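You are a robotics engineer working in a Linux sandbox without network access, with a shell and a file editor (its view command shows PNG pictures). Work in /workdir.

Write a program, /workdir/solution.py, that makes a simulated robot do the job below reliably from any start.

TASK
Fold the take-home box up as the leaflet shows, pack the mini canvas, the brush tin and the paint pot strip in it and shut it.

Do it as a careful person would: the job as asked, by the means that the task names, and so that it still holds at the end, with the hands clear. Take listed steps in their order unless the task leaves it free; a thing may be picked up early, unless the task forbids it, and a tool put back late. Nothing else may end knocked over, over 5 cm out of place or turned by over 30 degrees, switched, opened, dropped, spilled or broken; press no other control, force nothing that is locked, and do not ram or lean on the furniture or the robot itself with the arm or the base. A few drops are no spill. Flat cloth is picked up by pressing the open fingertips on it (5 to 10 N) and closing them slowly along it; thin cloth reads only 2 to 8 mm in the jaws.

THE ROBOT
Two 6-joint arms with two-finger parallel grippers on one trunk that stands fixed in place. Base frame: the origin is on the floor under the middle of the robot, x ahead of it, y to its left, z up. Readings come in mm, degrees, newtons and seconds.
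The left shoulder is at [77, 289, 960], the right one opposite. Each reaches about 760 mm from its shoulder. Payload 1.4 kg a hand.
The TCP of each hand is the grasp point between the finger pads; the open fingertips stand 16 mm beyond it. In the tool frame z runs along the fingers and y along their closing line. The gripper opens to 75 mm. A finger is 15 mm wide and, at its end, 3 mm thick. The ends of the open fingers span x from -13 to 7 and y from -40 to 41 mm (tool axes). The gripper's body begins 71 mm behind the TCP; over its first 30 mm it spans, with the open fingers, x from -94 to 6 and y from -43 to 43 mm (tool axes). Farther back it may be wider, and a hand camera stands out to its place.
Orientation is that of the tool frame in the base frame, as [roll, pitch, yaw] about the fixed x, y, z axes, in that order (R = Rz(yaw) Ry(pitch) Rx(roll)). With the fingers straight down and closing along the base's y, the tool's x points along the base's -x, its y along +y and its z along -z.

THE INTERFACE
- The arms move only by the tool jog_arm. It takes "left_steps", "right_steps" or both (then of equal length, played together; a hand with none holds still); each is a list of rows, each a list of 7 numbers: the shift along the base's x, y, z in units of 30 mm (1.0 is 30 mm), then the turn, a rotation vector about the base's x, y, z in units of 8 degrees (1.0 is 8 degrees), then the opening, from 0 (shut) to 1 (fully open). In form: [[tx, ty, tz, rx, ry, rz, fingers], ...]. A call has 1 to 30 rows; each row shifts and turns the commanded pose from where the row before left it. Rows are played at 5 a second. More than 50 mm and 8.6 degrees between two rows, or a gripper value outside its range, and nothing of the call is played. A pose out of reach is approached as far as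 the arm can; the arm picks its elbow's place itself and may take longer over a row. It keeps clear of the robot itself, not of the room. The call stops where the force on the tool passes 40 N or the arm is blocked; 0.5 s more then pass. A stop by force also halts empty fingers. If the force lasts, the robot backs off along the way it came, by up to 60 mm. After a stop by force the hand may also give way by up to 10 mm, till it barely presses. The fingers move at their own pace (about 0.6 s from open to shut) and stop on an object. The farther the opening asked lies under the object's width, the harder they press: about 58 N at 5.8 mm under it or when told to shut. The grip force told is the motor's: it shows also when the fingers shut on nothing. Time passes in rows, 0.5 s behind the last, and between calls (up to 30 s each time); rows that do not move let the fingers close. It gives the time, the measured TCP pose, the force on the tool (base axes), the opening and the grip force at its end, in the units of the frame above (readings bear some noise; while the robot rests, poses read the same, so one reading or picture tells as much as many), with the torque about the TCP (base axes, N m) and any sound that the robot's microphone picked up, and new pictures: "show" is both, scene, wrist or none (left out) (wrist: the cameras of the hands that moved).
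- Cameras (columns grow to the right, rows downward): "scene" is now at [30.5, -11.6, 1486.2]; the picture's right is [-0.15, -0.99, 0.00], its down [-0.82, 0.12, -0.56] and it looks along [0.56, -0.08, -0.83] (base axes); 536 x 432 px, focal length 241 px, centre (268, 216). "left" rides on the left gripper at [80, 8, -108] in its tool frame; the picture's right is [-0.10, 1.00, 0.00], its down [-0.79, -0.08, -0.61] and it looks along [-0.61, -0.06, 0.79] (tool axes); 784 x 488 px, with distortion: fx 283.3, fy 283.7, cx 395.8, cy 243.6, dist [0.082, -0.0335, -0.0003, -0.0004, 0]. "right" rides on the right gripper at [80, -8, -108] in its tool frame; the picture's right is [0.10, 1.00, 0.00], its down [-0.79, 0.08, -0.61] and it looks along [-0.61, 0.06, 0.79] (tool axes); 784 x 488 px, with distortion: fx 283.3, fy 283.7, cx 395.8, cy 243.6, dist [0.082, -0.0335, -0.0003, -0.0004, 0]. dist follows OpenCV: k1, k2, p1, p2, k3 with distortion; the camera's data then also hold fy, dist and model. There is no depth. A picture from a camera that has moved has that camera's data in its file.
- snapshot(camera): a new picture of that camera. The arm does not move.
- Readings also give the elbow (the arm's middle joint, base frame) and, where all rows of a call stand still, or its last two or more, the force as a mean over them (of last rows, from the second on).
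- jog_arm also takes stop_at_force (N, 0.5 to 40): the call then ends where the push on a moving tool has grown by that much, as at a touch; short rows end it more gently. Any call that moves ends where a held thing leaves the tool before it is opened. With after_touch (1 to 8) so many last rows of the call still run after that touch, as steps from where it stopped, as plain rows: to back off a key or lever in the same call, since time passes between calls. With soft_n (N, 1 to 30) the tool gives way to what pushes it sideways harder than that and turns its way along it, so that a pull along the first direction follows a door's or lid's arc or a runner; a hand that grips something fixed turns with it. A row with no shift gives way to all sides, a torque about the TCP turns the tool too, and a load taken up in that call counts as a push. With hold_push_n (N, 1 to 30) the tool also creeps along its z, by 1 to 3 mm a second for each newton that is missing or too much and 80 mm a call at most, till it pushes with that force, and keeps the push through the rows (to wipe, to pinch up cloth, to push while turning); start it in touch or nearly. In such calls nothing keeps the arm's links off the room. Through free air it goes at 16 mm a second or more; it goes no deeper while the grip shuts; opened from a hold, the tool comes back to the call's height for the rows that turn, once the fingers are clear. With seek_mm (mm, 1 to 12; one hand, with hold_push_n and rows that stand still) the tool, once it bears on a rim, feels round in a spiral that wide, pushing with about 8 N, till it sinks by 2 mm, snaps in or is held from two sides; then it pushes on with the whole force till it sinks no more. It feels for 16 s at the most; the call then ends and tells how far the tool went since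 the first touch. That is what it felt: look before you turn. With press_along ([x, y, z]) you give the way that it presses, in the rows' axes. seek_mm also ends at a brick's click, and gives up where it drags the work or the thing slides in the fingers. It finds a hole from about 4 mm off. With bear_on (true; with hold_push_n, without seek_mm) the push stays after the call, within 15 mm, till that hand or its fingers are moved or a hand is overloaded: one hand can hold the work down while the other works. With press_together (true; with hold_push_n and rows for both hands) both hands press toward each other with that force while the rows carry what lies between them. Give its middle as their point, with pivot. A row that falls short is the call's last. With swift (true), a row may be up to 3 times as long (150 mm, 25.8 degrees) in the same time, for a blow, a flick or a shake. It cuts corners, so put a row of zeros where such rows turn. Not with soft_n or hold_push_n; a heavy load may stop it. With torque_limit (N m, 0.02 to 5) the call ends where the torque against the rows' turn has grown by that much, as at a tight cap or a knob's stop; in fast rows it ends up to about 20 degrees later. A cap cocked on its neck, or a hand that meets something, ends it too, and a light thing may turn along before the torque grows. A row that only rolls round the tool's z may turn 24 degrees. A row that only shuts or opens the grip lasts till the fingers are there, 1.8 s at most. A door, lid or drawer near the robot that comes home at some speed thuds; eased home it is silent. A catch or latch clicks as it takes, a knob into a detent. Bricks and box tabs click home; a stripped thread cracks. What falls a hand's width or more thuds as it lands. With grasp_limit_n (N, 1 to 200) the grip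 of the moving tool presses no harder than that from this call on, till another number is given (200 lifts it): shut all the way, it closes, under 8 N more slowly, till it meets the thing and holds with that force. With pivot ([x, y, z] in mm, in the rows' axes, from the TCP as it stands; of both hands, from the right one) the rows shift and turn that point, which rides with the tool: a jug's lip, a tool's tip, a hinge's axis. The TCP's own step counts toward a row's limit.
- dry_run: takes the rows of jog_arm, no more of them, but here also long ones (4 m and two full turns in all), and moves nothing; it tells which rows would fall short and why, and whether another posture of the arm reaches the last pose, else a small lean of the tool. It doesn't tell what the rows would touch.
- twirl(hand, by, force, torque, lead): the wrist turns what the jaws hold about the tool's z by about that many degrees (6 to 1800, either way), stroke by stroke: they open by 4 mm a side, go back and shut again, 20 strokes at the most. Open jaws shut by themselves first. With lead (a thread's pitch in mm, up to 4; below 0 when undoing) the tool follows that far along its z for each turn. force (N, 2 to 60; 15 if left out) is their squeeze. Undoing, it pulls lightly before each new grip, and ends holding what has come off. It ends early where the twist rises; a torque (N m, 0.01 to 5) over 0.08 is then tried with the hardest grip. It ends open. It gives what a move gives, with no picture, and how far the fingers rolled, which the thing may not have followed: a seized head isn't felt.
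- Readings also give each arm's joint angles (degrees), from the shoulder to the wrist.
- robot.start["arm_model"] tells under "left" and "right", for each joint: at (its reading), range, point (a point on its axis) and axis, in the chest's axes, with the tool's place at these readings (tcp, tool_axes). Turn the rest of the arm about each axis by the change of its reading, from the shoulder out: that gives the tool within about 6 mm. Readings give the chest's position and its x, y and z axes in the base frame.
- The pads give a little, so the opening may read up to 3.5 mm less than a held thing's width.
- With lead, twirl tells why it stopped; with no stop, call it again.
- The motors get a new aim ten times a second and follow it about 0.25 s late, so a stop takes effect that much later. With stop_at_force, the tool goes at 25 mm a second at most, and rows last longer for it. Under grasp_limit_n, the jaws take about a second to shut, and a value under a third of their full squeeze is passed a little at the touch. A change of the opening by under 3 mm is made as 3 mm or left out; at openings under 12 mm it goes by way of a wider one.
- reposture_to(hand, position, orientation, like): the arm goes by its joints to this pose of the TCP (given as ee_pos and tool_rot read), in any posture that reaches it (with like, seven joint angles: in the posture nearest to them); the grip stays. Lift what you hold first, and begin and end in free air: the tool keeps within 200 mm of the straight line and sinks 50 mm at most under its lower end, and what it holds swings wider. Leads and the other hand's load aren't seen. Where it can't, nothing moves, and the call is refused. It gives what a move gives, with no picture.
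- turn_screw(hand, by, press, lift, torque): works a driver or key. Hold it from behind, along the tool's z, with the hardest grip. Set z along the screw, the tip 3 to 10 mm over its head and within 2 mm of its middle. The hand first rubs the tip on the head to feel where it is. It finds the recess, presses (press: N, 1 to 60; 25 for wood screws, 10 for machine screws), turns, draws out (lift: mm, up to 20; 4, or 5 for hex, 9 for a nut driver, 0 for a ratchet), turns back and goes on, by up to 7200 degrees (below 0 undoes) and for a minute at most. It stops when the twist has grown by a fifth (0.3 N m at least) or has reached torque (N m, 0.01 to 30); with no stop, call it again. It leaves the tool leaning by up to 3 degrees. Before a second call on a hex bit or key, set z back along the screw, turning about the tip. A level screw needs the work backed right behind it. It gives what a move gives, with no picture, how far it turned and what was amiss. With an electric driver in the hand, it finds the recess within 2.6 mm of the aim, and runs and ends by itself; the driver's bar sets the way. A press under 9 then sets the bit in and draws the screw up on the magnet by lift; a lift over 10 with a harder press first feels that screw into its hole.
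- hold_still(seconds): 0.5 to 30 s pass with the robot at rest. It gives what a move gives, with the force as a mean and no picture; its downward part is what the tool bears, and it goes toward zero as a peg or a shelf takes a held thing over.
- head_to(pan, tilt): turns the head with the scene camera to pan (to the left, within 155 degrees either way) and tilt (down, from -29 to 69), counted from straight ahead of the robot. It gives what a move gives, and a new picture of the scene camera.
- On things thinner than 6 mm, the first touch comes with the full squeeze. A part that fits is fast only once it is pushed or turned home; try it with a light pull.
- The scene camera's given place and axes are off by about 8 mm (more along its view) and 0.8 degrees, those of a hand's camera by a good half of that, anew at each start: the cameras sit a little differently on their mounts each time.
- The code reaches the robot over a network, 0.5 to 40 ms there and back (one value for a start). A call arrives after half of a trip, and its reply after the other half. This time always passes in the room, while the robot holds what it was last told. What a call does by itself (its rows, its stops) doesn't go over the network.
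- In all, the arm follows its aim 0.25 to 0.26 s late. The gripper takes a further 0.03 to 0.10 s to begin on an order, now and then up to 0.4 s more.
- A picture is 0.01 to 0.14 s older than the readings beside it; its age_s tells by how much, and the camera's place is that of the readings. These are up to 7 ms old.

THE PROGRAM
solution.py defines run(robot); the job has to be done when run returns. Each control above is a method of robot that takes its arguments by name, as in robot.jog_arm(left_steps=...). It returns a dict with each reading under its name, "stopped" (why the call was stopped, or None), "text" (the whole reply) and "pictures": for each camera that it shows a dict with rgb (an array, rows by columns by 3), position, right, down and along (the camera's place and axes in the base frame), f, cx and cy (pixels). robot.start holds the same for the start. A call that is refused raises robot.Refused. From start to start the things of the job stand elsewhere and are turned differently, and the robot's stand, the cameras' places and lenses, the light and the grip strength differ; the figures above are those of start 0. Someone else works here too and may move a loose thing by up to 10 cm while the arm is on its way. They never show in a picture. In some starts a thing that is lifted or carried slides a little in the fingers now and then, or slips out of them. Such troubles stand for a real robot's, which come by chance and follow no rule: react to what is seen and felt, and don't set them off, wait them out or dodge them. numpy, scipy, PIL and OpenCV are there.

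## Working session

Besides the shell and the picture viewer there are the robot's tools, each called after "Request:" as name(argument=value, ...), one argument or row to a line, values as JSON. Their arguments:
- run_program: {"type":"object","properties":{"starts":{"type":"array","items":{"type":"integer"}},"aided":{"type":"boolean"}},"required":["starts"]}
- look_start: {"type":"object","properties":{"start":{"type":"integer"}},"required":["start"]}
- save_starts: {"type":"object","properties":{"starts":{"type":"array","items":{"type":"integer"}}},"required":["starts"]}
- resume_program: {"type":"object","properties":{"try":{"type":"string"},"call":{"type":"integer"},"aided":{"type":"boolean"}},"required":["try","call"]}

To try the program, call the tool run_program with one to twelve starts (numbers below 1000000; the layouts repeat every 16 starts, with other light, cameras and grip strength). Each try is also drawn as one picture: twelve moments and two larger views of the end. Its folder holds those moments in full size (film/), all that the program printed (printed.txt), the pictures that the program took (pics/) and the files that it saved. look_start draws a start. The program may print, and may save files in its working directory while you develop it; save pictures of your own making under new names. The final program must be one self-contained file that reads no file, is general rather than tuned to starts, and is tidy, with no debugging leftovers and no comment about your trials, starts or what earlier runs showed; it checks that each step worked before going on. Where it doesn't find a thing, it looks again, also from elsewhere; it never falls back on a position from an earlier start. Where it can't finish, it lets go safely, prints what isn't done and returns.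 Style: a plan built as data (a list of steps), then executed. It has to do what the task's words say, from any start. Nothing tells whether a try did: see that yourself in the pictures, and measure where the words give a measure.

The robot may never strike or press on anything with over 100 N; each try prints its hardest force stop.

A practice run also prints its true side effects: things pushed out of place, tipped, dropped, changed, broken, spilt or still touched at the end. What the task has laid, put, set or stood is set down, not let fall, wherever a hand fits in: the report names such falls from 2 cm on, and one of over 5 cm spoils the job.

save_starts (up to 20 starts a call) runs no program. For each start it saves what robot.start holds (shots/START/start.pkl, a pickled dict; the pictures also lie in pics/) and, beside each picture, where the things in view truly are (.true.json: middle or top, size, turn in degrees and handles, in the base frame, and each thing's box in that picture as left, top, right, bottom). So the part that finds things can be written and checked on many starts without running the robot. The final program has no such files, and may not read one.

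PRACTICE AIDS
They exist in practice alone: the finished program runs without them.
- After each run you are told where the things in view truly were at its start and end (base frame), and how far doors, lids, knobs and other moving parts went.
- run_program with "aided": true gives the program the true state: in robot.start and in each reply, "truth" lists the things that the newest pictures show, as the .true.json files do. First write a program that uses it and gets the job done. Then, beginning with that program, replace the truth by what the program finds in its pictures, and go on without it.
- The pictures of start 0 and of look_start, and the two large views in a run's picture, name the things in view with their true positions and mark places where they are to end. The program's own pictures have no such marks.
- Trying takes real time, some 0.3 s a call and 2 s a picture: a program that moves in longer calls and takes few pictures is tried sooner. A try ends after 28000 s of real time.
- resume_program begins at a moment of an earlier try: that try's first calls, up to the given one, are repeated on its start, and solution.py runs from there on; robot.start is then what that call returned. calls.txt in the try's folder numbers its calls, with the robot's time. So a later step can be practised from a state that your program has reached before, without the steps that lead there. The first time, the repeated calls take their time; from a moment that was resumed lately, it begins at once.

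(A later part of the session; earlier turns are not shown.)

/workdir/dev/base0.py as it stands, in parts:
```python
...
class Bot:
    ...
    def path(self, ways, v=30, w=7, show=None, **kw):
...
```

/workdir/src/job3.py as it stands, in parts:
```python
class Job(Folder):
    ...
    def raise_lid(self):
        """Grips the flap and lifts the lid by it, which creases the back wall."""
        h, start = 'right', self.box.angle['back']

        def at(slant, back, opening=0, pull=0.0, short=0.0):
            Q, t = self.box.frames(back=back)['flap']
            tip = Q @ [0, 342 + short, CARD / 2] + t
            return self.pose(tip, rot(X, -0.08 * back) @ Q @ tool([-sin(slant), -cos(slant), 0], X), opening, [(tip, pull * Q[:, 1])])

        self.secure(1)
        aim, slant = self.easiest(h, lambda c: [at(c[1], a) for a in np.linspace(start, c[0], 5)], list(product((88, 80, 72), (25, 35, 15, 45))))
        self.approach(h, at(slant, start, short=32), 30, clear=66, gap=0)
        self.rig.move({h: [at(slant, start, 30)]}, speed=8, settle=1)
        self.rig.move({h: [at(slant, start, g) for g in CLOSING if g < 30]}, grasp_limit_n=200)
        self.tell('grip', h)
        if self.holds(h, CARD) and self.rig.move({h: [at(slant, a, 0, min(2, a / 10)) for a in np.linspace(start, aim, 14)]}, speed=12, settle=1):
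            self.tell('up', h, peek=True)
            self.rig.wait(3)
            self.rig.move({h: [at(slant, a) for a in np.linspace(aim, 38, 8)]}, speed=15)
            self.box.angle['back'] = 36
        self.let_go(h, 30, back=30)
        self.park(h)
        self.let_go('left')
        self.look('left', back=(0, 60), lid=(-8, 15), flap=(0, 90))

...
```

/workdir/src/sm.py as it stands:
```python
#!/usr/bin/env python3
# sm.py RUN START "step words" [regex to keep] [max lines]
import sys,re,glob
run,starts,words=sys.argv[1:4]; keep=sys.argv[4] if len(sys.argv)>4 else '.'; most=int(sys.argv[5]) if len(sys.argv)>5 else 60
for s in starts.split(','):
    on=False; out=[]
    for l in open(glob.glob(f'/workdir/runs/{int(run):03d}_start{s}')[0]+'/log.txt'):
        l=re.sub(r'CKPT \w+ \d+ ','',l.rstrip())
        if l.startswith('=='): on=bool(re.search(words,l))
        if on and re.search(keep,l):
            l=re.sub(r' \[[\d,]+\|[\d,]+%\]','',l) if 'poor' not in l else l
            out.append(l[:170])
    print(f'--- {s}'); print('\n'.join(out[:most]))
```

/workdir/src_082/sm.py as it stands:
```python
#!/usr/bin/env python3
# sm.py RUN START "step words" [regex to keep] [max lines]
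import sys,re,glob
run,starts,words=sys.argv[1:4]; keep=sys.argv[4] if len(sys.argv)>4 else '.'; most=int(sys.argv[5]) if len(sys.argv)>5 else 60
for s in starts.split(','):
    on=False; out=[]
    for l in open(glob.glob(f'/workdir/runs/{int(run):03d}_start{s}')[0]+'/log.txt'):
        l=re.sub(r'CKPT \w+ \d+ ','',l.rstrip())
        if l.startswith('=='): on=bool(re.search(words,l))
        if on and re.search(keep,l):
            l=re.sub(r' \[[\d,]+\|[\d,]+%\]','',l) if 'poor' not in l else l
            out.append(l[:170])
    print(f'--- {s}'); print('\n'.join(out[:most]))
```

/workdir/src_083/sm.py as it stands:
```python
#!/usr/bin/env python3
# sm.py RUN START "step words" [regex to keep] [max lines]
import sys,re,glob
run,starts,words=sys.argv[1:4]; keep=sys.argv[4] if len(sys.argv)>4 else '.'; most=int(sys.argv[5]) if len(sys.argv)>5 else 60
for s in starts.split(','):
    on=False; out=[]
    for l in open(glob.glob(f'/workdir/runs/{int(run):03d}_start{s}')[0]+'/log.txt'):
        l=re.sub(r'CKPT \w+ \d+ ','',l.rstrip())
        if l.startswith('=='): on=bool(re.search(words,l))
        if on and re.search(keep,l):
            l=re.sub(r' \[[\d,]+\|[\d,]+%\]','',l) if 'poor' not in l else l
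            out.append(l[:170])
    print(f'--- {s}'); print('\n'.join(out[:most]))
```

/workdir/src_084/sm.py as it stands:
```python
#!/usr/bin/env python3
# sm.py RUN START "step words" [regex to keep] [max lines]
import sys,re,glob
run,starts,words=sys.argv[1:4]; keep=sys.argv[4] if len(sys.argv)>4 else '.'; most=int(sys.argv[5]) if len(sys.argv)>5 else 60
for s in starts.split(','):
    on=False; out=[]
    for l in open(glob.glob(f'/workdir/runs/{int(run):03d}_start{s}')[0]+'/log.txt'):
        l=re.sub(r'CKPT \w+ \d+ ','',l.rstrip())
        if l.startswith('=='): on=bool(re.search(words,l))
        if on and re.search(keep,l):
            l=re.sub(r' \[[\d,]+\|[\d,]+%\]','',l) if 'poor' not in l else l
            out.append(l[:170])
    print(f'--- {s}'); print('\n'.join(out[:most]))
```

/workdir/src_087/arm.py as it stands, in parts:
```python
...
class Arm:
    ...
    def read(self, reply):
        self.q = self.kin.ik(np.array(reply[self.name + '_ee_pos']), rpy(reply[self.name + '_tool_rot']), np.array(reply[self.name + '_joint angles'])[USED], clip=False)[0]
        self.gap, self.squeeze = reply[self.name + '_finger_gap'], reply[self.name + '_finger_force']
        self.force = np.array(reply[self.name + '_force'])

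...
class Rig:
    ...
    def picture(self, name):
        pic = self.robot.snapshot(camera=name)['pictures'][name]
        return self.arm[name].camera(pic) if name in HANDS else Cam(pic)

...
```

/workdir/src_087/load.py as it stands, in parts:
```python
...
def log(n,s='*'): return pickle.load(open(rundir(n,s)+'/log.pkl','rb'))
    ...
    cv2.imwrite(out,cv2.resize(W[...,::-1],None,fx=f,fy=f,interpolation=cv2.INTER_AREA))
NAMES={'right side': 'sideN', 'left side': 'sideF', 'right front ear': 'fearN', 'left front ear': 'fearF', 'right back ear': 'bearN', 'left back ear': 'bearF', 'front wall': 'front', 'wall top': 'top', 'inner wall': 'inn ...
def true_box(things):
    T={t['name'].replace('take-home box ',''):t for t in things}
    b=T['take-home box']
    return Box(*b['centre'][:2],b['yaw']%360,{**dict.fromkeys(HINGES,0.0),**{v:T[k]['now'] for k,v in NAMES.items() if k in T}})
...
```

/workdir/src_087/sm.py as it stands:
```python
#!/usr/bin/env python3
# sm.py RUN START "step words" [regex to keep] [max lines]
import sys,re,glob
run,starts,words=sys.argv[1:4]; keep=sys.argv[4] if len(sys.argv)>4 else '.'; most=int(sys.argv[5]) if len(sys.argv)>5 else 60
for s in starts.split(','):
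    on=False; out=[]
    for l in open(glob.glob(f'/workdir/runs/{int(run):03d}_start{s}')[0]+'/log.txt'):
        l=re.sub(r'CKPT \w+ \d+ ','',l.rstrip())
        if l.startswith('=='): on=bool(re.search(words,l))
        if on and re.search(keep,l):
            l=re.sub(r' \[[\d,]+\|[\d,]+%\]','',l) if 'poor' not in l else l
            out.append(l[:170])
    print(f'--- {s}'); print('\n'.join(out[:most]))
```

```bash
cd /workdir/src; python3 sm.py 90 48,49,50,51,52,53,54,55,58,62 "front wall up" "." 200 | cut -c1-190 | grep -v "aim \|curl [678]\|open l\|hold r\|up l" | head -250
```

```text
--- 48

--- 49
== fold the front wall up and roll it over  t=845
573 side 1 (42, 25) r 90,46,28 e=4,4,-5/0,1,-1 F=1,-1,1 g=2.4/31 sideN=89 sideF=80 fearN=98 front=91 top=70 box=377,-164,731,182,0
576 nudged l 18,-67,51 e=-0,4,3/0,-0,-0 F=1,-2,6 g=50.4/1 fearN=95
583 side -1 (42, 25) r -83,43,27 e=4,1,-6/0,2,-1 F=-4,0,4 g=2.4/30 sideF=92 fearN=90 fearF=90 front=89 top=80
585 curl 100 l 19,-70,35 e=1,1,-9/-0,-0,0 F=2,-3,5 g=47.6/0 top=98 inner=13
587 curl 108 l 21,-71,21 e=3,0,-19/-1,-0,-0 F=2,-3,5 g=47.6/1 inner=33
589 low l 18,-77,15 e=1,2,-4/4,0,0 F=-3,5,-0 g=26.0/2 inner=58
   ! 590 stopped in row 4 (left hand): the held thing left the tool; the comman
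596 shut l 17,-83,17 e=-1,5,-2/3,0,-0 F=-1,3,-2 g=14.8/27 sideF=89 top=75 inner=95 box=379,-164,734,182,1
   ! 599  left hand out of reach, approached as far as the arm can: ro
600 ironed l 17,-86,14 e=0,0,0/0,0,0 F=2,-2,7 g=15.2/9 box=379,-162,733,181,1
   ! 601  left hand out of reach, approached as far as the arm can: ro
   ! 603  left hand out of reach, approached as far as the arm can: ro
604 ironed l 19,-85,14 e=0,0,0/0,0,0 F=0,-1,7 g=14.4/12 top=74 inner=98
   ! 605  left hand out of reach, approached as far as the arm can: ro
   ! 607  left hand out of reach, approached as far as the arm can: ro
608 ironed l 18,-88,15 e=0,0,0/0,0,0 F=3,-1,4 g=14.8/6
   ! 611  left hand out of reach, approached as far as the arm can: ro
612 ironed l 17,-91,15 e=0,0,0/0,0,0 F=2,-2,5 g=14.0/10 top=72 inner=101 box=379,-158,733,181,1
623 look off=0.8,-1.8,0.6 fearN:86/90 fearF:80/90 top:51/79 inner:125/100 top=79 box=375,-151,732,182,0
632 bear 0 l 8,-94,28 e=8,-17,-25/0,2,2 F=0,-0,1 g=75.2/0 inner=99 box=378,-163,731,182,0
634 bear 14 l 22,-108,4 e=23,-31,-49/-4,-0,2 F=2,-4,11 g=74.8/0
636 bear 22 l 22,-108,4 e=23,-31,-49/-4,-0,2 F=1,-3,11 g=74.8/0
643 look off=1.9,-4.5,0.2 fearN:86/90 fearF:84/90 bearN:99/95 top:53/80 inner:126/99
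655 look off=0.9,-2.4,0.3 bearN:98/95 top:53/80 inner:125/99 box=375,-140,731,183,0
   ! 689  heard: click, click
707 side 1 (42, 25) r 78,38,39 e=-9,-4,6/-0,1,0 F=1,-1,2 g=2.4/31 box=383,-139,731,183,0
710 nudged l 36,-97,9 e=18,-24,-38/-8,-1,-3 F=1,-2,3 g=50.8/0
716 side -1 (42, 25) r -91,44,38 e=-4,2,5/0,1,-0 F=-2,1,3 g=2.4/31 sideF=91 box=379,-139,732,183,0
   ! 717  left hand out of reach, approached as far as the arm can: ro
718 low l 36,-95,0 e=0,0,0/0,0,0 F=2,-4,5 g=36.0/0 box=379,-137,731,182,0
   ! 719  left hand out of reach, approached as far as the arm can: ro
   ! 720  left hand out of reach, approached as far as the arm can: ro
   ! 721  left hand out of reach, approached as far as the arm can: ro
724 shut l 30,-98,4 e=11,-9,-15/-2,-2,-1 F=3,-3,-1 g=8.8/28 front=90 box=381,-135,732,181,0
734 look off=0.1,-0.1,0.2 top:90/81 inner:90/98
--- 50
== fold the front wall up and roll it over  t=817
536 side 1 (42, 25) r 86,45,34 e=-0,3,1/0,-2,0 F=2,-1,2 g=2.3/30 sideN=91 sideF=81 fearN=96 fearF=119 front=91 top=70 inner=11
539 nudged l 18,-70,50 e=0,2,3/0,0,-0 F=2,-3,6 g=50.8/0 fearN=94
546 side -1 (42, 25) r -88,42,33 e=-2,-0,0/0,1,-0 F=-4,-0,4 g=2.3/31 sideN=89 sideF=90 fearN=90 fearF=90 top=79 box=416,-134,731,182,0
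548 curl 100 l 17,-68,34 e=-1,3,-10/0,1,-0 F=2,-4,4 g=47.9/0 sideN=90 top=98 inner=13
550 curl 108 l 18,-69,23 e=1,2,-16/-0,1,-0 F=2,-2,6 g=44.9/1 inner=29
552 low l 15,-77,17 e=-3,2,-2/6,1,0 F=-3,4,1 g=25.6/2 inner=58
558 shut l 15,-81,17 e=-3,5,-2/7,1,-0 F=-4,4,-2 g=19.9/25 front=89 top=90 inner=73
562 ironed l 16,-81,17 e=-2,5,3/7,1,0 F=2,-3,25 g=20.2/12 inner=74
566 ironed l 16,-82,15 e=-2,4,2/7,1,0 F=2,-2,25 g=20.2/13 top=88 inner=76 box=416,-132,732,182,0
570 ironed l 15,-82,13 e=-3,4,-0/7,1,0 F=2,-4,24 g=20.2/13 top=86 inner=79
574 ironed l 15,-84,11 e=-3,3,-3/7,1,0 F=0,-1,23 g=19.9/12 top=83 inner=83 box=416,-130,732,182,0
586 look off=3.0,0.5,0.1 fearN:83/90 fearF:83/90 top:51/71 inner:119/102 top=71 inner=102
595 bear 0 l 9,-72,55 e=8,5,2/0,-3,-5 F=-1,-1,3 g=74.3/0 sideN=88 sideF=88
597 bear 14 l 10,-71,55 e=8,6,2/1,-3,-5 F=1,-3,19 g=73.9/0
599 bear 22 l 10,-71,55 e=8,6,2/1,-3,-5 F=2,-2,17 g=74.1/0 inner=101
606 look off=4.2,-1.2,-0.0 fearN:86/90 top:52/72 inner:119/100
619 unexplained front 94 sideN=81 sideF=77 fearN=85 fearF=86 front=52 top=52 inner=55 box=405,-114,732,182,0
619 unexplained fearN 86
619 unexplained fearF 87
619 look off=3.9,0.2,0.4 sideF:81/77 fearN:99/85 fearF:103/86 front:96/52 inner:118/55
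628 unexplained front 96
628 unexplained fearN 100
666 side 1 (42, 25) r 87,46,32 e=0,4,-1/0,-2,-0 F=2,0,4 g=2.3/30 sideN=92 sideF=81 fearN=90 top=40 inner=52
669 nudged l 22,-70,47 e=5,1,-1/3,1,-0 F=2,-3,4 g=50.2/0 sideN=87
676 side -1 (42, 25) r -87,41,33 e=-0,-1,0/-0,0,-0 F=-2,0,3 g=2.3/30 sideN=83 sideF=90 fearN=88 fearF=89 front=84 top=47 inner=56 box=406,-117,731,182,0
678 curl 100 l 24,-68,33 e=6,2,-11/4,1,-1 F=2,-3,2 g=47.2/0 sideN=85 front=86 top=55 inner=65
680 curl 108 l 25,-68,22 e=7,3,-17/3,1,-1 F=2,-3,2 g=44.3/0 top=57 inner=77
682 low l 19,-80,16 e=1,-1,-3/6,1,-1 F=-4,5,-1 g=27.5/1 sideN=88 front=88 top=70 inner=88 box=407,-115,732,181,0
688 shut l 18,-86,19 e=0,0,0/6,2,-2 F=-2,3,-0 g=12.6/26 sideF=92 fearN=90 inner=104 box=408,-114,734,181,1
692 ironed l 17,-86,12 e=-1,-0,-1/7,1,-1 F=1,-0,23 g=14.5/14 top=72 inner=101 box=408,-113,731,181,0
696 ironed l 17,-94,31 e=-1,-7,18/5,1,-1 F=2,-3,31 g=10.1/22 sideF=90 front=90 top=70 inner=108 box=404,-109,732,182,0
   ! 697 stopped in row 2 (left hand): the force on the tool passed its limit a
   ! 699  left hand out of reach, approached as far as the arm can: ro
   ! 700  left hand out of reach, approached as far as the arm can: ro
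701 ironed l 18,-94,8 e=0,0,0/0,0,0 F=2,-3,-2 g=11.1/5 sideF=91 back=1 box=402,-107,735,182,2
   ! 702  left hand out of reach, approached as far as the arm can: ro
   ! 703  left hand out of reach, approached as far as the arm can: ro
   ! 704  left hand out of reach, approached as far as the arm can: ro
705 ironed l 19,-94,9 e=0,0,0/0,0,0 F=1,-2,-0 g=10.1/12 sideF=90 box=402,-107,733,182,1
716 look off=3.5,0.7,0.2 fearN:96/90 fearF:97/90 bearN:97/94 top:51/70 inner:127/109 box=402,-109,732,182,0
724 bear 0 l 2,-75,57 e=2,2,3/1,0,0 F=-0,-0,4 g=75.0/0 sideF=88
726 bear 14 l 3,-74,57 e=3,3,4/1,-0,-0 F=1,-1,19 g=75.0/0
728 bear 22 l 3,-74,57 e=3,3,4/1,-0,-0 F=1,-1,19 g=75.0/0
735 look off=3.5,-0.4,0.1 fearN:94/90 fearF:95/90 top:51/70 inner:126/108
785 side 1 (42, 25) r 87,42,33 e=0,-0,0/-0,-0,1 F=2,-0,2 g=2.3/31 sideN=90 top=52 box=402,-106,731,182,0
788 nudged l 25,-80,30 e=6,-7,-17/-5,-1,0 F=1,-2,2 g=50.6/0 sideN=85
793 side -1 (42, 25) r -88,40,36 e=-1,-2,3/-0,0,-0 F=-3,-0,4 g=2.3/31 sideF=90 top=54 box=403,-104,731,182,0
795 curl 100 l 25,-75,21 e=7,-3,-22/-3,-1,-0 F=3,-2,2 g=47.7/1 sideN=86 top=59
797 low l 22,-84,14 e=4,-4,-5/5,-0,-1 F=-2,4,-1 g=26.9/1 sideN=87 front=88 top=66 inner=92
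803 shut l 16,-91,16 e=-1,-5,-3/5,1,-1 F=-2,4,-0 g=10.5/28 sideF=92 front=90 top=70 inner=108 box=407,-104,732,181,1
807 ironed l 19,-94,30 e=1,-8,17/4,0,-1 F=2,-2,31 g=10.1/25
   ! 808 stopped in row 2 (left hand): the force on the tool passed its limit a
   ! 810  left hand out of reach, approached as far as the arm can: ro
   ! 811  left hand out of reach, approached as far as the arm can: ro
812 ironed l 19,-97,8 e=0,0,0/0,0,0 F=3,-3,-2 g=10.5/15 box=404,-99,735,182,2
   ! 813  left hand out of reach, approached as far as the arm can: ro
   ! 815  left hand out of reach, approached as far as the arm can: ro
816 ironed l 24,-96,22 e=0,0,0/0,0,0 F=0,-3,-3 g=11.3/5 back=4 box=400,-97,741,183,4
   ! 817  left hand out of reach, approached as far as the arm can: ro
   ! 819  left hand out of reach, approached as far as the arm can: ro
820 ironed l 21,-93,18 e=0,0,0/0,0,0 F=2,-3,-1 g=11.5/8 back=2 box=402,-101,738,182,3
831 look off=3.2,-0.0,0.7 sideF:83/80 fearN:93/84 fearF:98/87 sideN=81 sideF=80 fearN=84 fearF=87 front=53 top=50 inner=59 back=-0 box=401,-102,732,181,0
Traceback (most recent call last):
  File "solution.py", line 2179, in dev
    perform(job, step)
    ~~~~~~~^^^^^^^^^^^
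  File "solution.py", line 2018, in perform
    raise Trouble(trouble)
<run_path>.Trouble: it did not come out right
FAILED fold the front wall up and roll it over the ears till the tabs click: Trouble('it did not come out right') [] t=1291
real 02:01:59 - 02:57:16
--- 51
== fold the front wall up and roll it over  t=576
391 side 1 (42, 25) r 88,42,32 e=1,0,-1/0,-1,1 F=2,-0,2 g=2.2/31 sideN=91 sideF=83 fearN=92 front=90 top=72 box=386,-144,731,181,0
394 nudged l 18,-70,49 e=-0,1,1/-0,-0,-0 F=1,-3,5 g=50.2/1
401 side -1 (42, 25) r -87,41,34 e=-0,-1,1/-0,-0,-0 F=-2,1,3 g=2.2/31 sideN=89 sideF=89 fearN=90 fearF=90 top=81
403 curl 100 l 18,-69,33 e=-0,2,-11/-0,0,0 F=2,-3,4 g=47.4/0 sideN=90 fearN=91 fearF=91 top=96 inner=15
405 curl 108 l 19,-72,18 e=1,0,-21/-1,0,0 F=2,-2,4 g=47.4/1 inner=34
407 low l 16,-79,13 e=-2,2,-6/2,1,0 F=-2,3,-0 g=26.9/2 inner=59
413 shut l 16,-87,14 e=-2,1,-5/2,0,0 F=-4,4,-2 g=9.6/29 sideN=88 fearF=90 top=70 inner=109 box=388,-143,731,181,0
   ! 416  heard: click, click
417 ironed l 16,-89,0 e=-2,-2,-13/2,1,-0 F=3,-1,21 g=9.3/10 fearN=90 top=86 inner=94 box=388,-141,732,180,0
427 look off=2.4,-1.3,0.5 bearF:98/93 top:90/85 inner:90/94
--- 52
== fold the front wall up and roll it over  t=569
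383 side 1 (42, 25) r 88,45,33 e=2,3,-0/0,-0,-0 F=2,-1,1 g=2.3/32 sideN=90 sideF=83 fearN=98 front=91 top=71
386 nudged l 19,-68,50 e=1,3,3/1,0,-0 F=2,-3,6 g=50.8/1 fearN=95 fearF=116
392 side -1 (42, 25) r -87,42,33 e=-1,-0,0/0,1,0 F=-3,0,3 g=2.3/31 sideN=89 sideF=91 fearN=90 fearF=90 front=89 top=82 inner=10 box=392,-168,731,186,0
394 curl 100 l 18,-67,35 e=0,4,-8/1,1,-0 F=3,-4,3 g=47.9/0 sideN=90 fearN=92 front=90 top=98 inner=12
396 curl 108 l 18,-67,24 e=0,5,-16/-0,0,-0 F=2,-4,5 g=45.0/0 inner=29
398 low l 17,-75,17 e=-1,4,-2/6,1,0 F=-3,6,2 g=26.6/2 fearN=90 inner=56
404 shut l 17,-79,18 e=-1,7,-1/7,0,0 F=-3,4,-2 g=19.9/27 front=89 top=89 inner=74
408 ironed l 17,-79,16 e=-1,7,3/7,1,0 F=1,-1,25 g=20.4/13 top=88 inner=76
412 ironed l 16,-81,16 e=-1,5,3/7,1,0 F=2,-4,25 g=19.7/14 top=86 inner=78 box=392,-166,732,185,0
416 ironed l 15,-80,8 e=-3,6,-5/7,1,0 F=1,-0,22 g=21.8/12 inner=80
420 ironed l 14,-81,3 e=-4,5,-10/7,1,0 F=2,0,20 g=20.6/13 top=81 inner=86
432 unexplained front 53 sideN=78 sideF=76 fearN=84 fearF=85 front=53 top=55 inner=50 box=386,-167,732,186,0
432 look off=3.5,-1.2,0.1 sideF:82/76 top:50/55 inner:58/50
446 unexplained fearF 83 sideF=74 front=51 box=386,-147,731,186,0
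446 look off=4.9,-2.2,0.4 sideF:78/74 fearF:101/85 top:49/55 inner:57/49
495 side 1 (42, 25) r 89,46,33 e=3,4,0/0,0,-0 F=1,-1,2 g=2.3/31 sideN=90 sideF=79 fearN=100 front=91 top=44 inner=43 box=386,-152,731,186,0
498 nudged l 23,-70,50 e=5,1,2/4,2,-2 F=2,-4,5 g=50.5/0 fearN=95
503 side -1 (42, 25) r -87,43,32 e=-0,1,-1/0,1,-0 F=-3,1,4 g=2.3/32 sideN=83 sideF=91 fearN=88 fearF=89 front=82 top=52 inner=52 box=389,-152,731,186,0
505 curl 100 l 25,-67,33 e=7,4,-11/4,2,-1 F=2,-3,2 g=47.5/1 sideN=85 front=86 top=60 inner=61
507 curl 108 l 25,-68,22 e=7,2,-18/3,3,-1 F=2,-3,1 g=47.6/0 top=64 inner=71
509 low l 16,-78,17 e=-1,1,-2/5,2,-1 F=-2,6,-2 g=26.9/1 sideN=88 fearN=90 front=88 top=74 inner=82 box=391,-150,731,185,0
515 shut l 14,-84,23 e=-4,2,4/6,2,-1 F=-2,5,-0 g=13.3/27 inner=98
519 ironed l 12,-85,11 e=-5,1,-2/6,2,-1 F=0,-1,21 g=14.2/14 top=72 inner=102 box=392,-147,731,185,0
   ! 520 stopped in row 2 (left hand): the force on the tool passed its limit a
   ! 523  left hand out of reach, approached as far as the arm can: ro
524 ironed l 23,-81,30 e=0,0,0/0,0,0 F=-3,1,8 g=11.9/9 fearN=91 front=90 top=70 inner=105 box=385,-154,732,186,1
   ! 525  left hand out of reach, approached as far as the arm can: ro
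   ! 527  left hand out of reach, approached as far as the arm can: ro
528 ironed l 20,-83,25 e=0,0,0/0,0,0 F=1,-1,5 g=13.0/7 top=72 inner=101
   ! 529  left hand out of reach, approached as far as the arm can: ro
   ! 531  left hand out of reach, approached as far as the arm can: ro
532 ironed l 19,-91,23 e=0,0,0/0,0,0 F=4,-2,16 g=12.0/11 inner=103 box=384,-147,732,185,0
   ! 533 stopped in row 2 (left hand): the force on the tool passed its limit a
   ! 534  right hand out of reach, approached as far as the arm can: r
544 look off=2.5,-1.3,0.3 fearN:84/90 fearF:97/90 top:51/76 inner:125/102 fearN=90 top=76
553 bear 0 l 1,-75,57 e=1,2,4/1,1,-1 F=1,-1,2 g=74.8/0 sideF=89 top=78 inner=101
   ! 554  heard: click, click
555 bear 14 l 0,-76,56 e=0,1,3/1,-0,-0 F=0,1,15 g=74.6/0 top=80 inner=99
562 look off=2.8,-2.5,0.1 top:90/81 inner:90/99
--- 53
== fold the front wall up and roll it over  t=535
361 side 1 (42, 25) r 88,44,33 e=2,2,-0/0,-0,0 F=3,-1,1 g=2.3/31 sideN=91 sideF=83 fearN=97 front=91 top=72 box=372,-158,731,183,0
364 nudged l 17,-68,49 e=-1,3,2/0,0,-0 F=2,-3,6 g=50.6/1 fearN=95
370 side -1 (42, 25) r -85,43,32 e=1,1,-1/0,0,-0 F=-1,-0,2 g=2.3/31 sideN=88 sideF=90 fearN=90 fearF=90 front=89 top=82
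372 curl 100 l 17,-68,34 e=-1,3,-9/0,1,-0 F=2,-2,6 g=47.8/0 sideN=90 fearN=92 front=90 top=96 inner=14
374 curl 108 l 17,-69,23 e=-0,3,-17/-0,1,0 F=1,-2,5 g=45.1/1 fearN=91 top=98 inner=30
376 low l 16,-77,16 e=-2,3,-3/3,1,0 F=-2,5,2 g=26.7/2 inner=57
382 shut l 16,-81,17 e=-2,6,-2/4,1,0 F=-2,3,-2 g=19.1/27 fearN=90 front=89 top=87 inner=77
386 ironed l 16,-81,15 e=-2,5,2/4,1,0 F=2,-0,23 g=19.3/12 inner=79 box=372,-156,731,183,0
390 ironed l 16,-83,14 e=-1,4,1/3,1,0 F=1,1,24 g=18.6/12 sideN=89 top=84 inner=82
394 ironed l 15,-82,13 e=-2,5,-0/4,1,0 F=3,-0,23 g=18.6/13 top=82 inner=85
398 ironed l 16,-83,13 e=-2,4,-0/3,1,0 F=-0,0,24 g=17.7/14 top=80 inner=88
409 look off=0.9,-1.1,-0.6 sideN:84/88 sideF:85/90 fearN:84/90 fearF:86/90 top:51/70 inner:124/108 top=70 inner=108
418 bear 0 l 5,-76,57 e=5,1,4/0,-1,-1 F=0,-2,3 g=74.5/0
420 bear 14 l 5,-76,56 e=4,1,3/1,-1,-1 F=1,-2,17 g=74.3/0 sideF=88
422 bear 22 l 5,-76,56 e=4,1,3/1,-1,-1 F=2,-1,16 g=74.3/0
429 look off=0.7,-1.3,-0.6 top:51/70 inner:124/107
472 side 1 (42, 25) r 87,42,34 e=1,1,1/-0,-0,0 F=1,-0,1 g=2.3/32 sideN=90 fearN=89 fearF=93 top=48 inner=63
475 nudged l 21,-76,42 e=3,-5,-6/-0,2,-1 F=1,-2,2 g=50.1/0 sideN=85 sideF=86
480 side -1 (42, 25) r -87,42,32 e=-0,1,-1/-0,0,-0 F=-3,2,4 g=2.3/31 sideF=90 fearF=89 top=50
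482 curl 100 l 21,-74,32 e=3,-2,-11/0,2,-0 F=3,-3,1 g=47.1/0 sideN=88 front=82 top=56 inner=69
484 curl 108 l 20,-76,19 e=3,-5,-20/-1,2,-0 F=2,-3,1 g=47.4/0 sideN=89 front=85 top=62 inner=78
486 low l 17,-83,14 e=-1,-2,-5/2,2,-2 F=-3,5,-1 g=26.9/0 front=88 top=70 inner=88
492 shut l 13,-91,23 e=-4,-4,4/2,2,-1 F=-2,3,0 g=9.4/28 front=90 inner=109 box=374,-154,732,182,0
496 ironed l 13,-93,35 e=-4,-5,22/2,2,-1 F=0,-0,31 g=9.0/28
500 ironed l 10,-94,31 e=-7,-6,18/2,3,-1 F=0,-0,29 g=9.7/19 box=373,-152,732,182,0
504 ironed l 9,-95,33 e=-8,-7,20/2,3,-1 F=1,-1,31 g=9.0/28
   ! 505 stopped in row 2 (left hand): the force on the tool passed its limit a
   ! 508  left hand out of reach, approached as far as the arm can: ro
509 ironed l 24,-89,17 e=0,0,0/0,0,0 F=-5,2,7 g=9.2/14 sideF=88 top=75 inner=106 box=363,-155,732,183,0
520 look off=0.7,-0.8,-0.5 sideF:84/88 top:51/75 inner:126/104 inner=104 box=367,-155,732,183,0
   ! 524  heard: click, click
534 look off=0.7,-1.1,-0.6 top:90/81 inner:90/98 top=81 inner=98 box=374,-154,731,182,0
--- 54
== fold the front wall up and roll it over  t=571
387 side 1 (42, 25) r 86,45,32 e=-1,3,-1/0,-2,0 F=1,-2,1 g=2.3/32 sideN=91 sideF=85 fearN=90 front=90 top=74
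390 nudged l 19,-69,47 e=1,2,-1/-0,0,-0 F=1,-2,5 g=50.3/2 sideN=89
395 side -1 (42, 25) r -88,41,34 e=-1,-1,1/-0,1,-0 F=-2,0,5 g=2.3/32 sideF=90 fearF=90 top=82 inner=11 box=368,-161,731,178,0
397 curl 100 l 19,-69,33 e=1,3,-10/-0,1,0 F=2,-2,5 g=47.6/0 sideN=90 top=98 inner=13
399 curl 108 l 20,-70,20 e=2,2,-19/-1,0,0 F=1,-2,5 g=47.6/1 inner=30
401 low l 19,-79,14 e=1,1,-5/1,1,0 F=-3,5,1 g=26.1/2 inner=59
407 shut l 17,-88,15 e=-1,-0,-4/2,0,0 F=-4,4,-3 g=9.0/27 sideN=88 top=71 inner=109 box=370,-161,731,177,0
   ! 410  heard: click, click
411 ironed l 18,-88,24 e=-0,-1,11/1,0,0 F=1,0,27 g=9.4/19 top=80 inner=100
421 look off=-0.0,-1.1,0.8 bearF:98/93 top:90/81 inner:90/98 inner=98
--- 55
== fold the front wall up and roll it over  t=619
416 side 1 (42, 25) r 87,45,31 e=0,3,-2/0,-1,-0 F=2,-1,2 g=2.4/31 sideN=91 sideF=82 fearN=100 front=91 top=71
419 nudged l 16,-67,50 e=-2,4,2/0,1,-0 F=1,-2,6 g=50.7/1 fearN=96
425 side -1 (42, 25) r -90,42,36 e=-4,0,3/0,1,-0 F=-1,1,3 g=2.2/31 sideN=89 sideF=91 fearN=90 fearF=90 front=89 top=82 inner=10 box=387,-166,731,185,0
427 curl 100 l 16,-66,33 e=-2,5,-10/0,1,0 F=2,-4,3 g=47.8/0 sideN=90 fearN=92 front=90 top=98 inner=13
429 curl 108 l 17,-67,22 e=-1,5,-17/-0,2,0 F=2,-3,4 g=45.1/1 fearN=90 inner=29
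431 low l 15,-75,16 e=-3,4,-3/6,1,0 F=-3,4,2 g=25.8/3 inner=58
   ! 432 stopped in row 4 (left hand): the held thing left the tool; the comman
   ! 434  left hand out of reach, approached as far as the arm can: ro
   ! 435  left hand out of reach, approached as far as the arm can: ro
   ! 436  left hand out of reach, approached as far as the arm can: ro
   ! 437  left hand out of reach, approached as far as the arm can: ro
438 shut l 17,-79,17 e=0,0,0/0,0,0 F=3,-5,1 g=18.6/27 front=89 top=86 inner=79
   ! 439  left hand out of reach, approached as far as the arm can: ro
   ! 440  left hand out of reach, approached as far as the arm can: ro
   ! 441  left hand out of reach, approached as far as the arm can: ro
442 ironed l 17,-79,17 e=0,0,0/0,0,0 F=4,-6,-0 g=18.6/12
   ! 443  left hand out of reach, approached as far as the arm can: ro
   ! 444  left hand out of reach, approached as far as the arm can: ro
   ! 445  left hand out of reach, approached as far as the arm can: ro
446 ironed l 18,-79,17 e=0,0,0/0,0,0 F=3,-4,0 g=18.6/12
   ! 447  left hand out of reach, approached as far as the arm can: ro
   ! 448  left hand out of reach, approached as far as the arm can: ro
   ! 449  left hand out of reach, approached as far as the arm can: ro
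450 ironed l 18,-79,17 e=0,0,0/0,0,0 F=2,-5,0 g=18.6/12 sideN=89 inner=81
   ! 451  left hand out of reach, approached as far as the arm can: ro
   ! 452  left hand out of reach, approached as far as the arm can: ro
   ! 453  left hand out of reach, approached as far as the arm can: ro
454 ironed l 18,-79,17 e=0,0,0/0,0,0 F=3,-5,0 g=18.4/11 top=84
465 look off=0.9,-2.0,1.0 fearN:83/90 fearF:84/90 top:50/71 inner:133/104 top=71 inner=104
474 bear 0 l -2,-75,58 e=-2,2,5/2,2,0 F=1,-0,3 g=74.6/1 sideF=90
476 bear 14 l -2,-75,57 e=-2,2,3/2,1,1 F=-2,-2,17 g=74.6/0
478 bear 22 l -2,-75,57 e=-2,2,3/2,1,1 F=-1,-1,16 g=74.6/0 sideF=88 inner=102
485 look off=1.3,-2.3,-0.0 fearN:84/90 top:50/72 inner:132/102 box=385,-166,732,186,0
498 unexplained front 95 sideN=80 sideF=79 fearN=84 fearF=86 front=52 top=52 inner=56 box=378,-146,732,186,0
498 unexplained fearN 84
498 unexplained fearF 87
498 look off=1.6,-3.5,0.3 sideN:85/80 fearN:98/84 fearF:100/86 front:105/52 inner:134/56
```

```bash
cd /workdir/src; cat load.py model.py | head -110; cat > /tmp/cl.py <<'E'
import sys; sys.path.insert(0,'/workdir/src')
from load import *
import numpy as np
run,start,a,b=map(int,sys.argv[1:5]); h=sys.argv[5] if len(sys.argv)>5 else 'left'
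for d in log(run,start):
    if a<=d['n']<=b and d['call']!='snapshot':
        t={x['name'].replace('take-home box ',''):x for x in d.get('truth') or []}
        s=' '.join(f"{k}={t[k]['now']:.1f}" for k in ('front wall','wall top','inner wall') if k in t)
        rows=d['kw'].get(h+'_steps') or []
        print(d['n'],f"{d['time_s']:.1f}",len(rows),'op',[round(r[6]*75) for r in rows][-1:], 'lim',d['kw'].get('grasp_limit_n'),'g',d[h+'_finger_gap'],d[h+'_finger_force'],'z',d[h+'_ee_pos'],'F',d[h+'_force'],(d['stopped'] or '')[:150])
    elif a<=d['n']<=b:
        t={x['name'].replace('take-home box ',''):x for x in d.get('truth') or []}
        print('     ',' '.join(f"{k}={t[k]['now']:.1f}" for k in ('front wall','wall top','inner wall','right side','left side','right front ear','left front ear') if k in t))
E
python3 /tmp/cl.py 90 53 485 510; python3 /tmp/cl.py 90 51 407 418;  python3 /tmp/cl.py 90 54 401 412
```

```text
import os,glob,pickle,sys,json,time
D='/workdir/src'
for f in ('kin','cam','model','see','things','arm'):
    if os.path.exists(f'{D}/{f}.py'): exec(compile(open(f'{D}/{f}.py').read(),f+'.py','exec'))
np.set_printoptions(suppress=True,precision=1,linewidth=200)
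def rundir(n,s='*'): return glob.glob(f'/workdir/runs/{n:03d}_start{s}')[0]
def log(n,s='*'): return pickle.load(open(rundir(n,s)+'/log.pkl','rb'))
def tile(ims,cols,out='/workdir/pics/a.png',f=1):
    h=max(i.shape[0] for i in ims);w=max(i.shape[1] for i in ims)
    W=np.zeros((h*((len(ims)+cols-1)//cols),w*cols,3),np.uint8)
    for i,im in enumerate(ims): W[(i//cols)*h:(i//cols)*h+im.shape[0],(i%cols)*w:(i%cols)*w+im.shape[1]]=im
    cv2.imwrite(out,cv2.resize(W[...,::-1],None,fx=f,fy=f,interpolation=cv2.INTER_AREA))
NAMES={'right side': 'sideN', 'left side': 'sideF', 'right front ear': 'fearN', 'left front ear': 'fearF', 'right back ear': 'bearN', 'left back ear': 'bearF', 'front wall': 'front', 'wall top': 'top', 'inner wall': 'inner', 'back wall': 'back', 'lid': 'lid', 'lid flap': 'flap', 'right lid wing': 'wingN', 'left lid wing': 'wingF'}
def true_box(things):
    T={t['name'].replace('take-home box ',''):t for t in things}
    b=T['take-home box']
    return Box(*b['centre'][:2],b['yaw']%360,{**dict.fromkeys(HINGES,0.0),**{v:T[k]['now'] for k,v in NAMES.items() if k in T}})
def show(view,box,sc=1,crop=None):
    im=cv2.resize(view.cam.rgb,None,fx=sc,fy=sc,interpolation=cv2.INTER_CUBIC)
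    i,P,ac=view.edges(box); off,found,free=view.match(P,ac,1.5*view.fine)
    for uv,o,f,fr in zip((view.cam.project(P)+.5)*sc-.5,off,found,free):
        if np.abs(uv).max()<5000: cv2.circle(im,tuple(np.rint(uv*16).astype(int)),20,(0,0,255) if not fr else (0,255,0) if f and abs(o)<.8*view.fine else (255,0,0),-1,cv2.LINE_AA,4)
    if crop:
        u=(view.cam.project(box.t+box.R@[0,80,0])*sc).astype(int); x0=max(0,u[0]-crop[0]//2); y0=max(0,u[1]-crop[1]//2)
        im=im[y0:y0+crop[1],x0:x0+crop[0]]
    return im
TABLE = 730.0
CARD = 2.8

def mirrored(half):
    return half + [(-x, y) for x, y in half[::-1]]

def make_panels():
    """name: (parent, hinge point, hinge axis, outline in the flat blank)."""
    p = {
        'base': (None, (0, 0), (0, 0), mirrored([(86.4, -91.6), (86.4, 91.6)])),
        'front': ('base', (0, -91.6), (-1, 0), mirrored([(87.4, -144.6), (87.4, -91.6)])),
        'top': ('front', (0, -144.6), (-1, 0), mirrored([(83.3, -151.4), (83.3, -144.6)])),
        'inner': ('top', (0, -151.4), (-1, 0), mirrored([(30.8, -200.6), (31.5, -203.4), (63.8, -203.4), (64.5, -200.6), (81, -200.6), (83.3, -151.4)])),
        'back': ('base', (0, 91.6), (1, 0), mirrored([(87, 91.6), (87, 144.4)])),
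        'lid': ('back', (0, 144.4), (1, 0), mirrored([(82.5, 144.4), (82.5, 316)])),
        'flap': ('lid', (0, 316), (1, 0), mirrored([(76.5, 316), (66, 361)])),
    }
    for n, s in (('N', 1), ('F', -1)):
        def half(points):
            return [(s * x, y) for x, y in points][::s]
        p['side' + n] = ('base', (s * 86.4, 0), (0, -s), half([(86.4, -88), (139.7, -88), (139.7, 88), (86.4, 88)]))
        p['fear' + n] = ('side' + n, (0, -88.2), (-1, 0), half([(89, -147.2), (128.5, -147.2), (138, -126.5), (138, -88), (89, -88)]))
        p['bear' + n] = ('side' + n, (0, 88.2), (1, 0), half([(89, 88), (138, 88), (138, 126), (128.5, 146.5), (89, 146.5)]))
        p['wing' + n] = ('lid', (s * 82.5, 0), (0, -s), half([(82.5, 147.5), (99.5, 155.5), (113, 172), (126, 197), (126, 287), (82.5, 309)]))
    return p

PANELS = make_panels()

def frames(angles):
    """Where each panel's flat coordinates lie in the box's frame: name -> (R, t)."""
    out = {}
    for name, (parent, point, axis, _) in PANELS.items():
        if parent is None:
            out[name] = (np.eye(3), np.zeros(3))
            continue
        R, t = out[parent]
        Q = rot([*axis, 0], angles.get(name, 0.0))
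        h = np.array([*point, CARD / 2])
        out[name] = (R @ Q, R @ (h - Q @ h) + t)
    return out

HINGES = list(PANELS)[1:]

def carried(name):
    """A panel and all that hang on it."""
    return [name] + [n for child, p in PANELS.items() if p[0] == name for n in carried(child)]

def inside(outline, points):
    """Which points lie in the convex hull of an outline."""
    walls = ConvexHull(outline).equations
    return (points[..., :2] @ walls[:, :2].T + walls[:, 2]).max(-1) < 0

class Box:
    """Where the blank lies and how far its hinges are bent. In its frame y runs from the front to the lid."""

    def __init__(self, x, y, yaw, angle=None):
        self.place = np.array([x, y, yaw], float)
        self.angle = dict(angle or dict.fromkeys(HINGES, 0.0))

    @property
    def R(self):
        return rot(Z, self.place[2])

    @property
    def t(self):
        return np.r_[self.place[:2], TABLE]

    def frames(self, **angles):
        return frames({**self.angle, **angles})

    def point(self, name, flat, **angles):
        R, t = self.frames(**angles)[name]
        return R @ flat + t

    def world_frames(self, **angles):
        R, t = self.R, self.t
        return {name: (R @ Q, R @ s + t) for name, (Q, s) in self.frames(**angles).items()}
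485 768.0 11 op [27] lim None g 26.9 0.5 z [354.1, -75.7, 764.8] F [3.3, -4.9, -1.3] 
      front wall=88.1 wall top=70.4 inner wall=88.2 right side=88.6 left side=90.1 right front ear=89.4
487 769.5 4 op [22] lim 30 g 22.1 1.3 z [355.3, -73.6, 769.0] F [2.7, -4.4, -1.7] 
488 770.8 4 op [18] lim 30 g 18.4 0.1 z [358.0, -69.6, 774.7] F [3.1, -3.7, -0.4] 
489 772.2 4 op [13] lim 30 g 13.3 0.5 z [356.7, -67.5, 773.5] F [2.9, -5.1, -0.9] 
490 773.5 4 op [0] lim 30 g 9.7 29.0 z [356.9, -67.7, 773.5] F [2.4, -4.0, -1.0] 
491 774.9 4 op [0] lim 30 g 9.4 28.4 z [356.9, -67.5, 773.5] F [1.9, -2.6, 0.5] 
      front wall=89.9 wall top=69.5 inner wall=109.0 right side=88.2 left side=90.4 right front ear=89.9
493 776.9 7 op [14] lim 11 g 13.6 0.1 z [360.1, -68.0, 793.4] F [0.1, -1.0, -0.4] 
494 779.0 6 op [0] lim 11 g 9.0 28.1 z [360.4, -67.3, 793.8] F [2.7, -3.0, 0.1] 
495 782.9 16 op [0] lim None g 9.0 28.1 z [355.8, -63.8, 780.3] F [-0.4, 0.0, 31.1] 
      front wall=89.9 wall top=69.5 inner wall=109.0 right side=88.3 left side=90.5 right front ear=89.9
497 785.5 10 op [14] lim 15 g 14.0 0.0 z [362.7, -66.2, 793.6] F [0.1, -0.3, -2.6] 
498 787.6 6 op [0] lim 15 g 9.2 15.8 z [362.5, -66.1, 793.9] F [0.8, -2.0, 0.1] 
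499 791.4 16 op [0] lim None g 9.7 19.4 z [359.1, -62.9, 776.5] F [-0.2, 0.4, 29.2] 
      front wall=89.8 wall top=69.6 inner wall=108.7 right side=88.3 left side=90.3 right front ear=89.6
501 794.0 10 op [14] lim 9 g 13.8 0.1 z [364.6, -64.8, 791.6] F [-1.1, -0.4, -1.5] 
502 796.2 6 op [0] lim 9 g 9.0 27.9 z [364.9, -64.5, 791.9] F [1.6, -0.9, 0.3] 
503 800.0 16 op [0] lim None g 9.0 27.7 z [360.1, -61.9, 778.1] F [-1.3, 1.1, 30.8] 
      front wall=89.8 wall top=69.6 inner wall=108.7 right side=88.3 left side=90.2 right front ear=89.6
505 800.9 10 op [14] lim 13 g 14.0 0.0 z [365.2, -64.1, 751.8] F [-0.8, 0.2, 4.8] stopped in row 2 (left hand): the force on the tool passed its limit at 40 N (the readings are from after the stop); the commanded pose is now the mea
506 802.2 0 op [] lim None g 14.0 0.0 z [365.1, -64.3, 752.1] F [-0.7, 0.4, 2.2] 
507 804.0 6 op [0] lim 13 g 9.2 13.2 z [345.0, -70.3, 770.3] F [-1.0, 3.5, -2.0] 
508 804.8 14 op [0] lim None g 9.2 13.5 z [346.1, -72.1, 768.0] F [4.7, -2.1, 6.7] 
      front wall=89.9 wall top=74.7 inner wall=105.5 right side=88.5 left side=88.5 right front ear=89.8
510 806.8 6 op [34] lim 200 g 33.8 0.0 z [344.9, -71.1, 766.9] F [1.2, -0.2, 0.6] 
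      front wall=90.2 wall top=97.1 inner wall=59.2 right side=90.0 left side=90.0 right front ear=89.8 left front ear=89.8
408 652.1 4 op [22] lim 30 g 23.4 12.5 z [368.0, -68.5, 766.1] F [3.5, -4.2, -2.5] 
409 654.0 4 op [18] lim 30 g 19.8 14.4 z [368.1, -66.9, 766.5] F [3.6, -4.0, -1.0] 
410 655.3 4 op [13] lim 30 g 15.0 17.7 z [368.3, -64.7, 766.9] F [3.2, -3.7, -0.7] 
411 656.7 4 op [0] lim 30 g 9.9 25.8 z [368.0, -62.8, 767.1] F [3.3, -4.9, -0.7] 
412 658.0 4 op [0] lim 30 g 9.6 29.2 z [368.0, -62.5, 767.2] F [4.3, -4.3, -1.8] 
      front wall=89.9 wall top=69.5 inner wall=109.3 right side=88.2 left side=89.8 right front ear=89.9 left front ear=89.6
414 659.8 6 op [14] lim 11 g 14.1 0.2 z [365.5, -59.0, 780.1] F [-0.5, -0.5, -1.9] 
415 661.9 6 op [0] lim 11 g 9.3 14.9 z [365.6, -59.3, 781.0] F [0.1, -1.6, -0.4] 
416 665.7 16 op [0] lim None g 9.3 10.3 z [366.5, -58.0, 747.9] F [-2.9, 1.0, 20.8] 
      front wall=89.6 wall top=85.9 inner wall=94.5 right side=88.9 left side=89.8 right front ear=89.6 left front ear=89.6
418 668.5 9 op [34] lim 200 g 33.6 0.0 z [366.7, -57.5, 752.9] F [-2.5, 1.5, 0.7] 
      front wall=90.4 wall top=97.6 inner wall=58.7 right side=90.0 left side=90.3 right front ear=89.9 left front ear=89.9
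402 645.1 4 op [22] lim 30 g 23.0 9.5 z [353.7, -85.0, 768.2] F [3.1, -5.0, -1.9] 
403 646.4 4 op [18] lim 30 g 20.3 18.7 z [354.6, -83.3, 768.4] F [2.3, -3.6, -1.3] 
404 647.8 4 op [13] lim 30 g 16.8 25.4 z [355.2, -81.3, 768.8] F [2.9, -3.0, -2.1] 
405 649.1 4 op [0] lim 30 g 10.5 22.0 z [355.5, -79.0, 769.0] F [3.2, -2.9, -1.5] 
406 650.4 4 op [0] lim 30 g 9.0 27.4 z [355.3, -78.3, 768.6] F [3.4, -3.8, -2.7] 
      front wall=89.9 wall top=71.0 inner wall=109.1 right side=88.3 left side=90.6 right front ear=89.6 left front ear=89.6
408 652.2 6 op [14] lim 11 g 14.0 0.1 z [355.4, -77.5, 782.5] F [-0.4, 0.6, -1.3] 
409 654.2 6 op [0] lim 11 g 9.4 17.5 z [355.4, -77.1, 782.7] F [-0.5, -1.4, 0.3] 
410 657.9 16 op [0] lim None g 9.4 18.7 z [353.3, -76.1, 772.1] F [-1.1, -0.1, 27.1] 
      front wall=89.6 wall top=80.5 inner wall=99.9 right side=88.7 left side=90.7 right front ear=89.6 left front ear=89.6
412 660.5 9 op [34] lim 200 g 33.9 0.1 z [354.5, -77.2, 758.2] F [0.0, -0.1, 0.2] 
```

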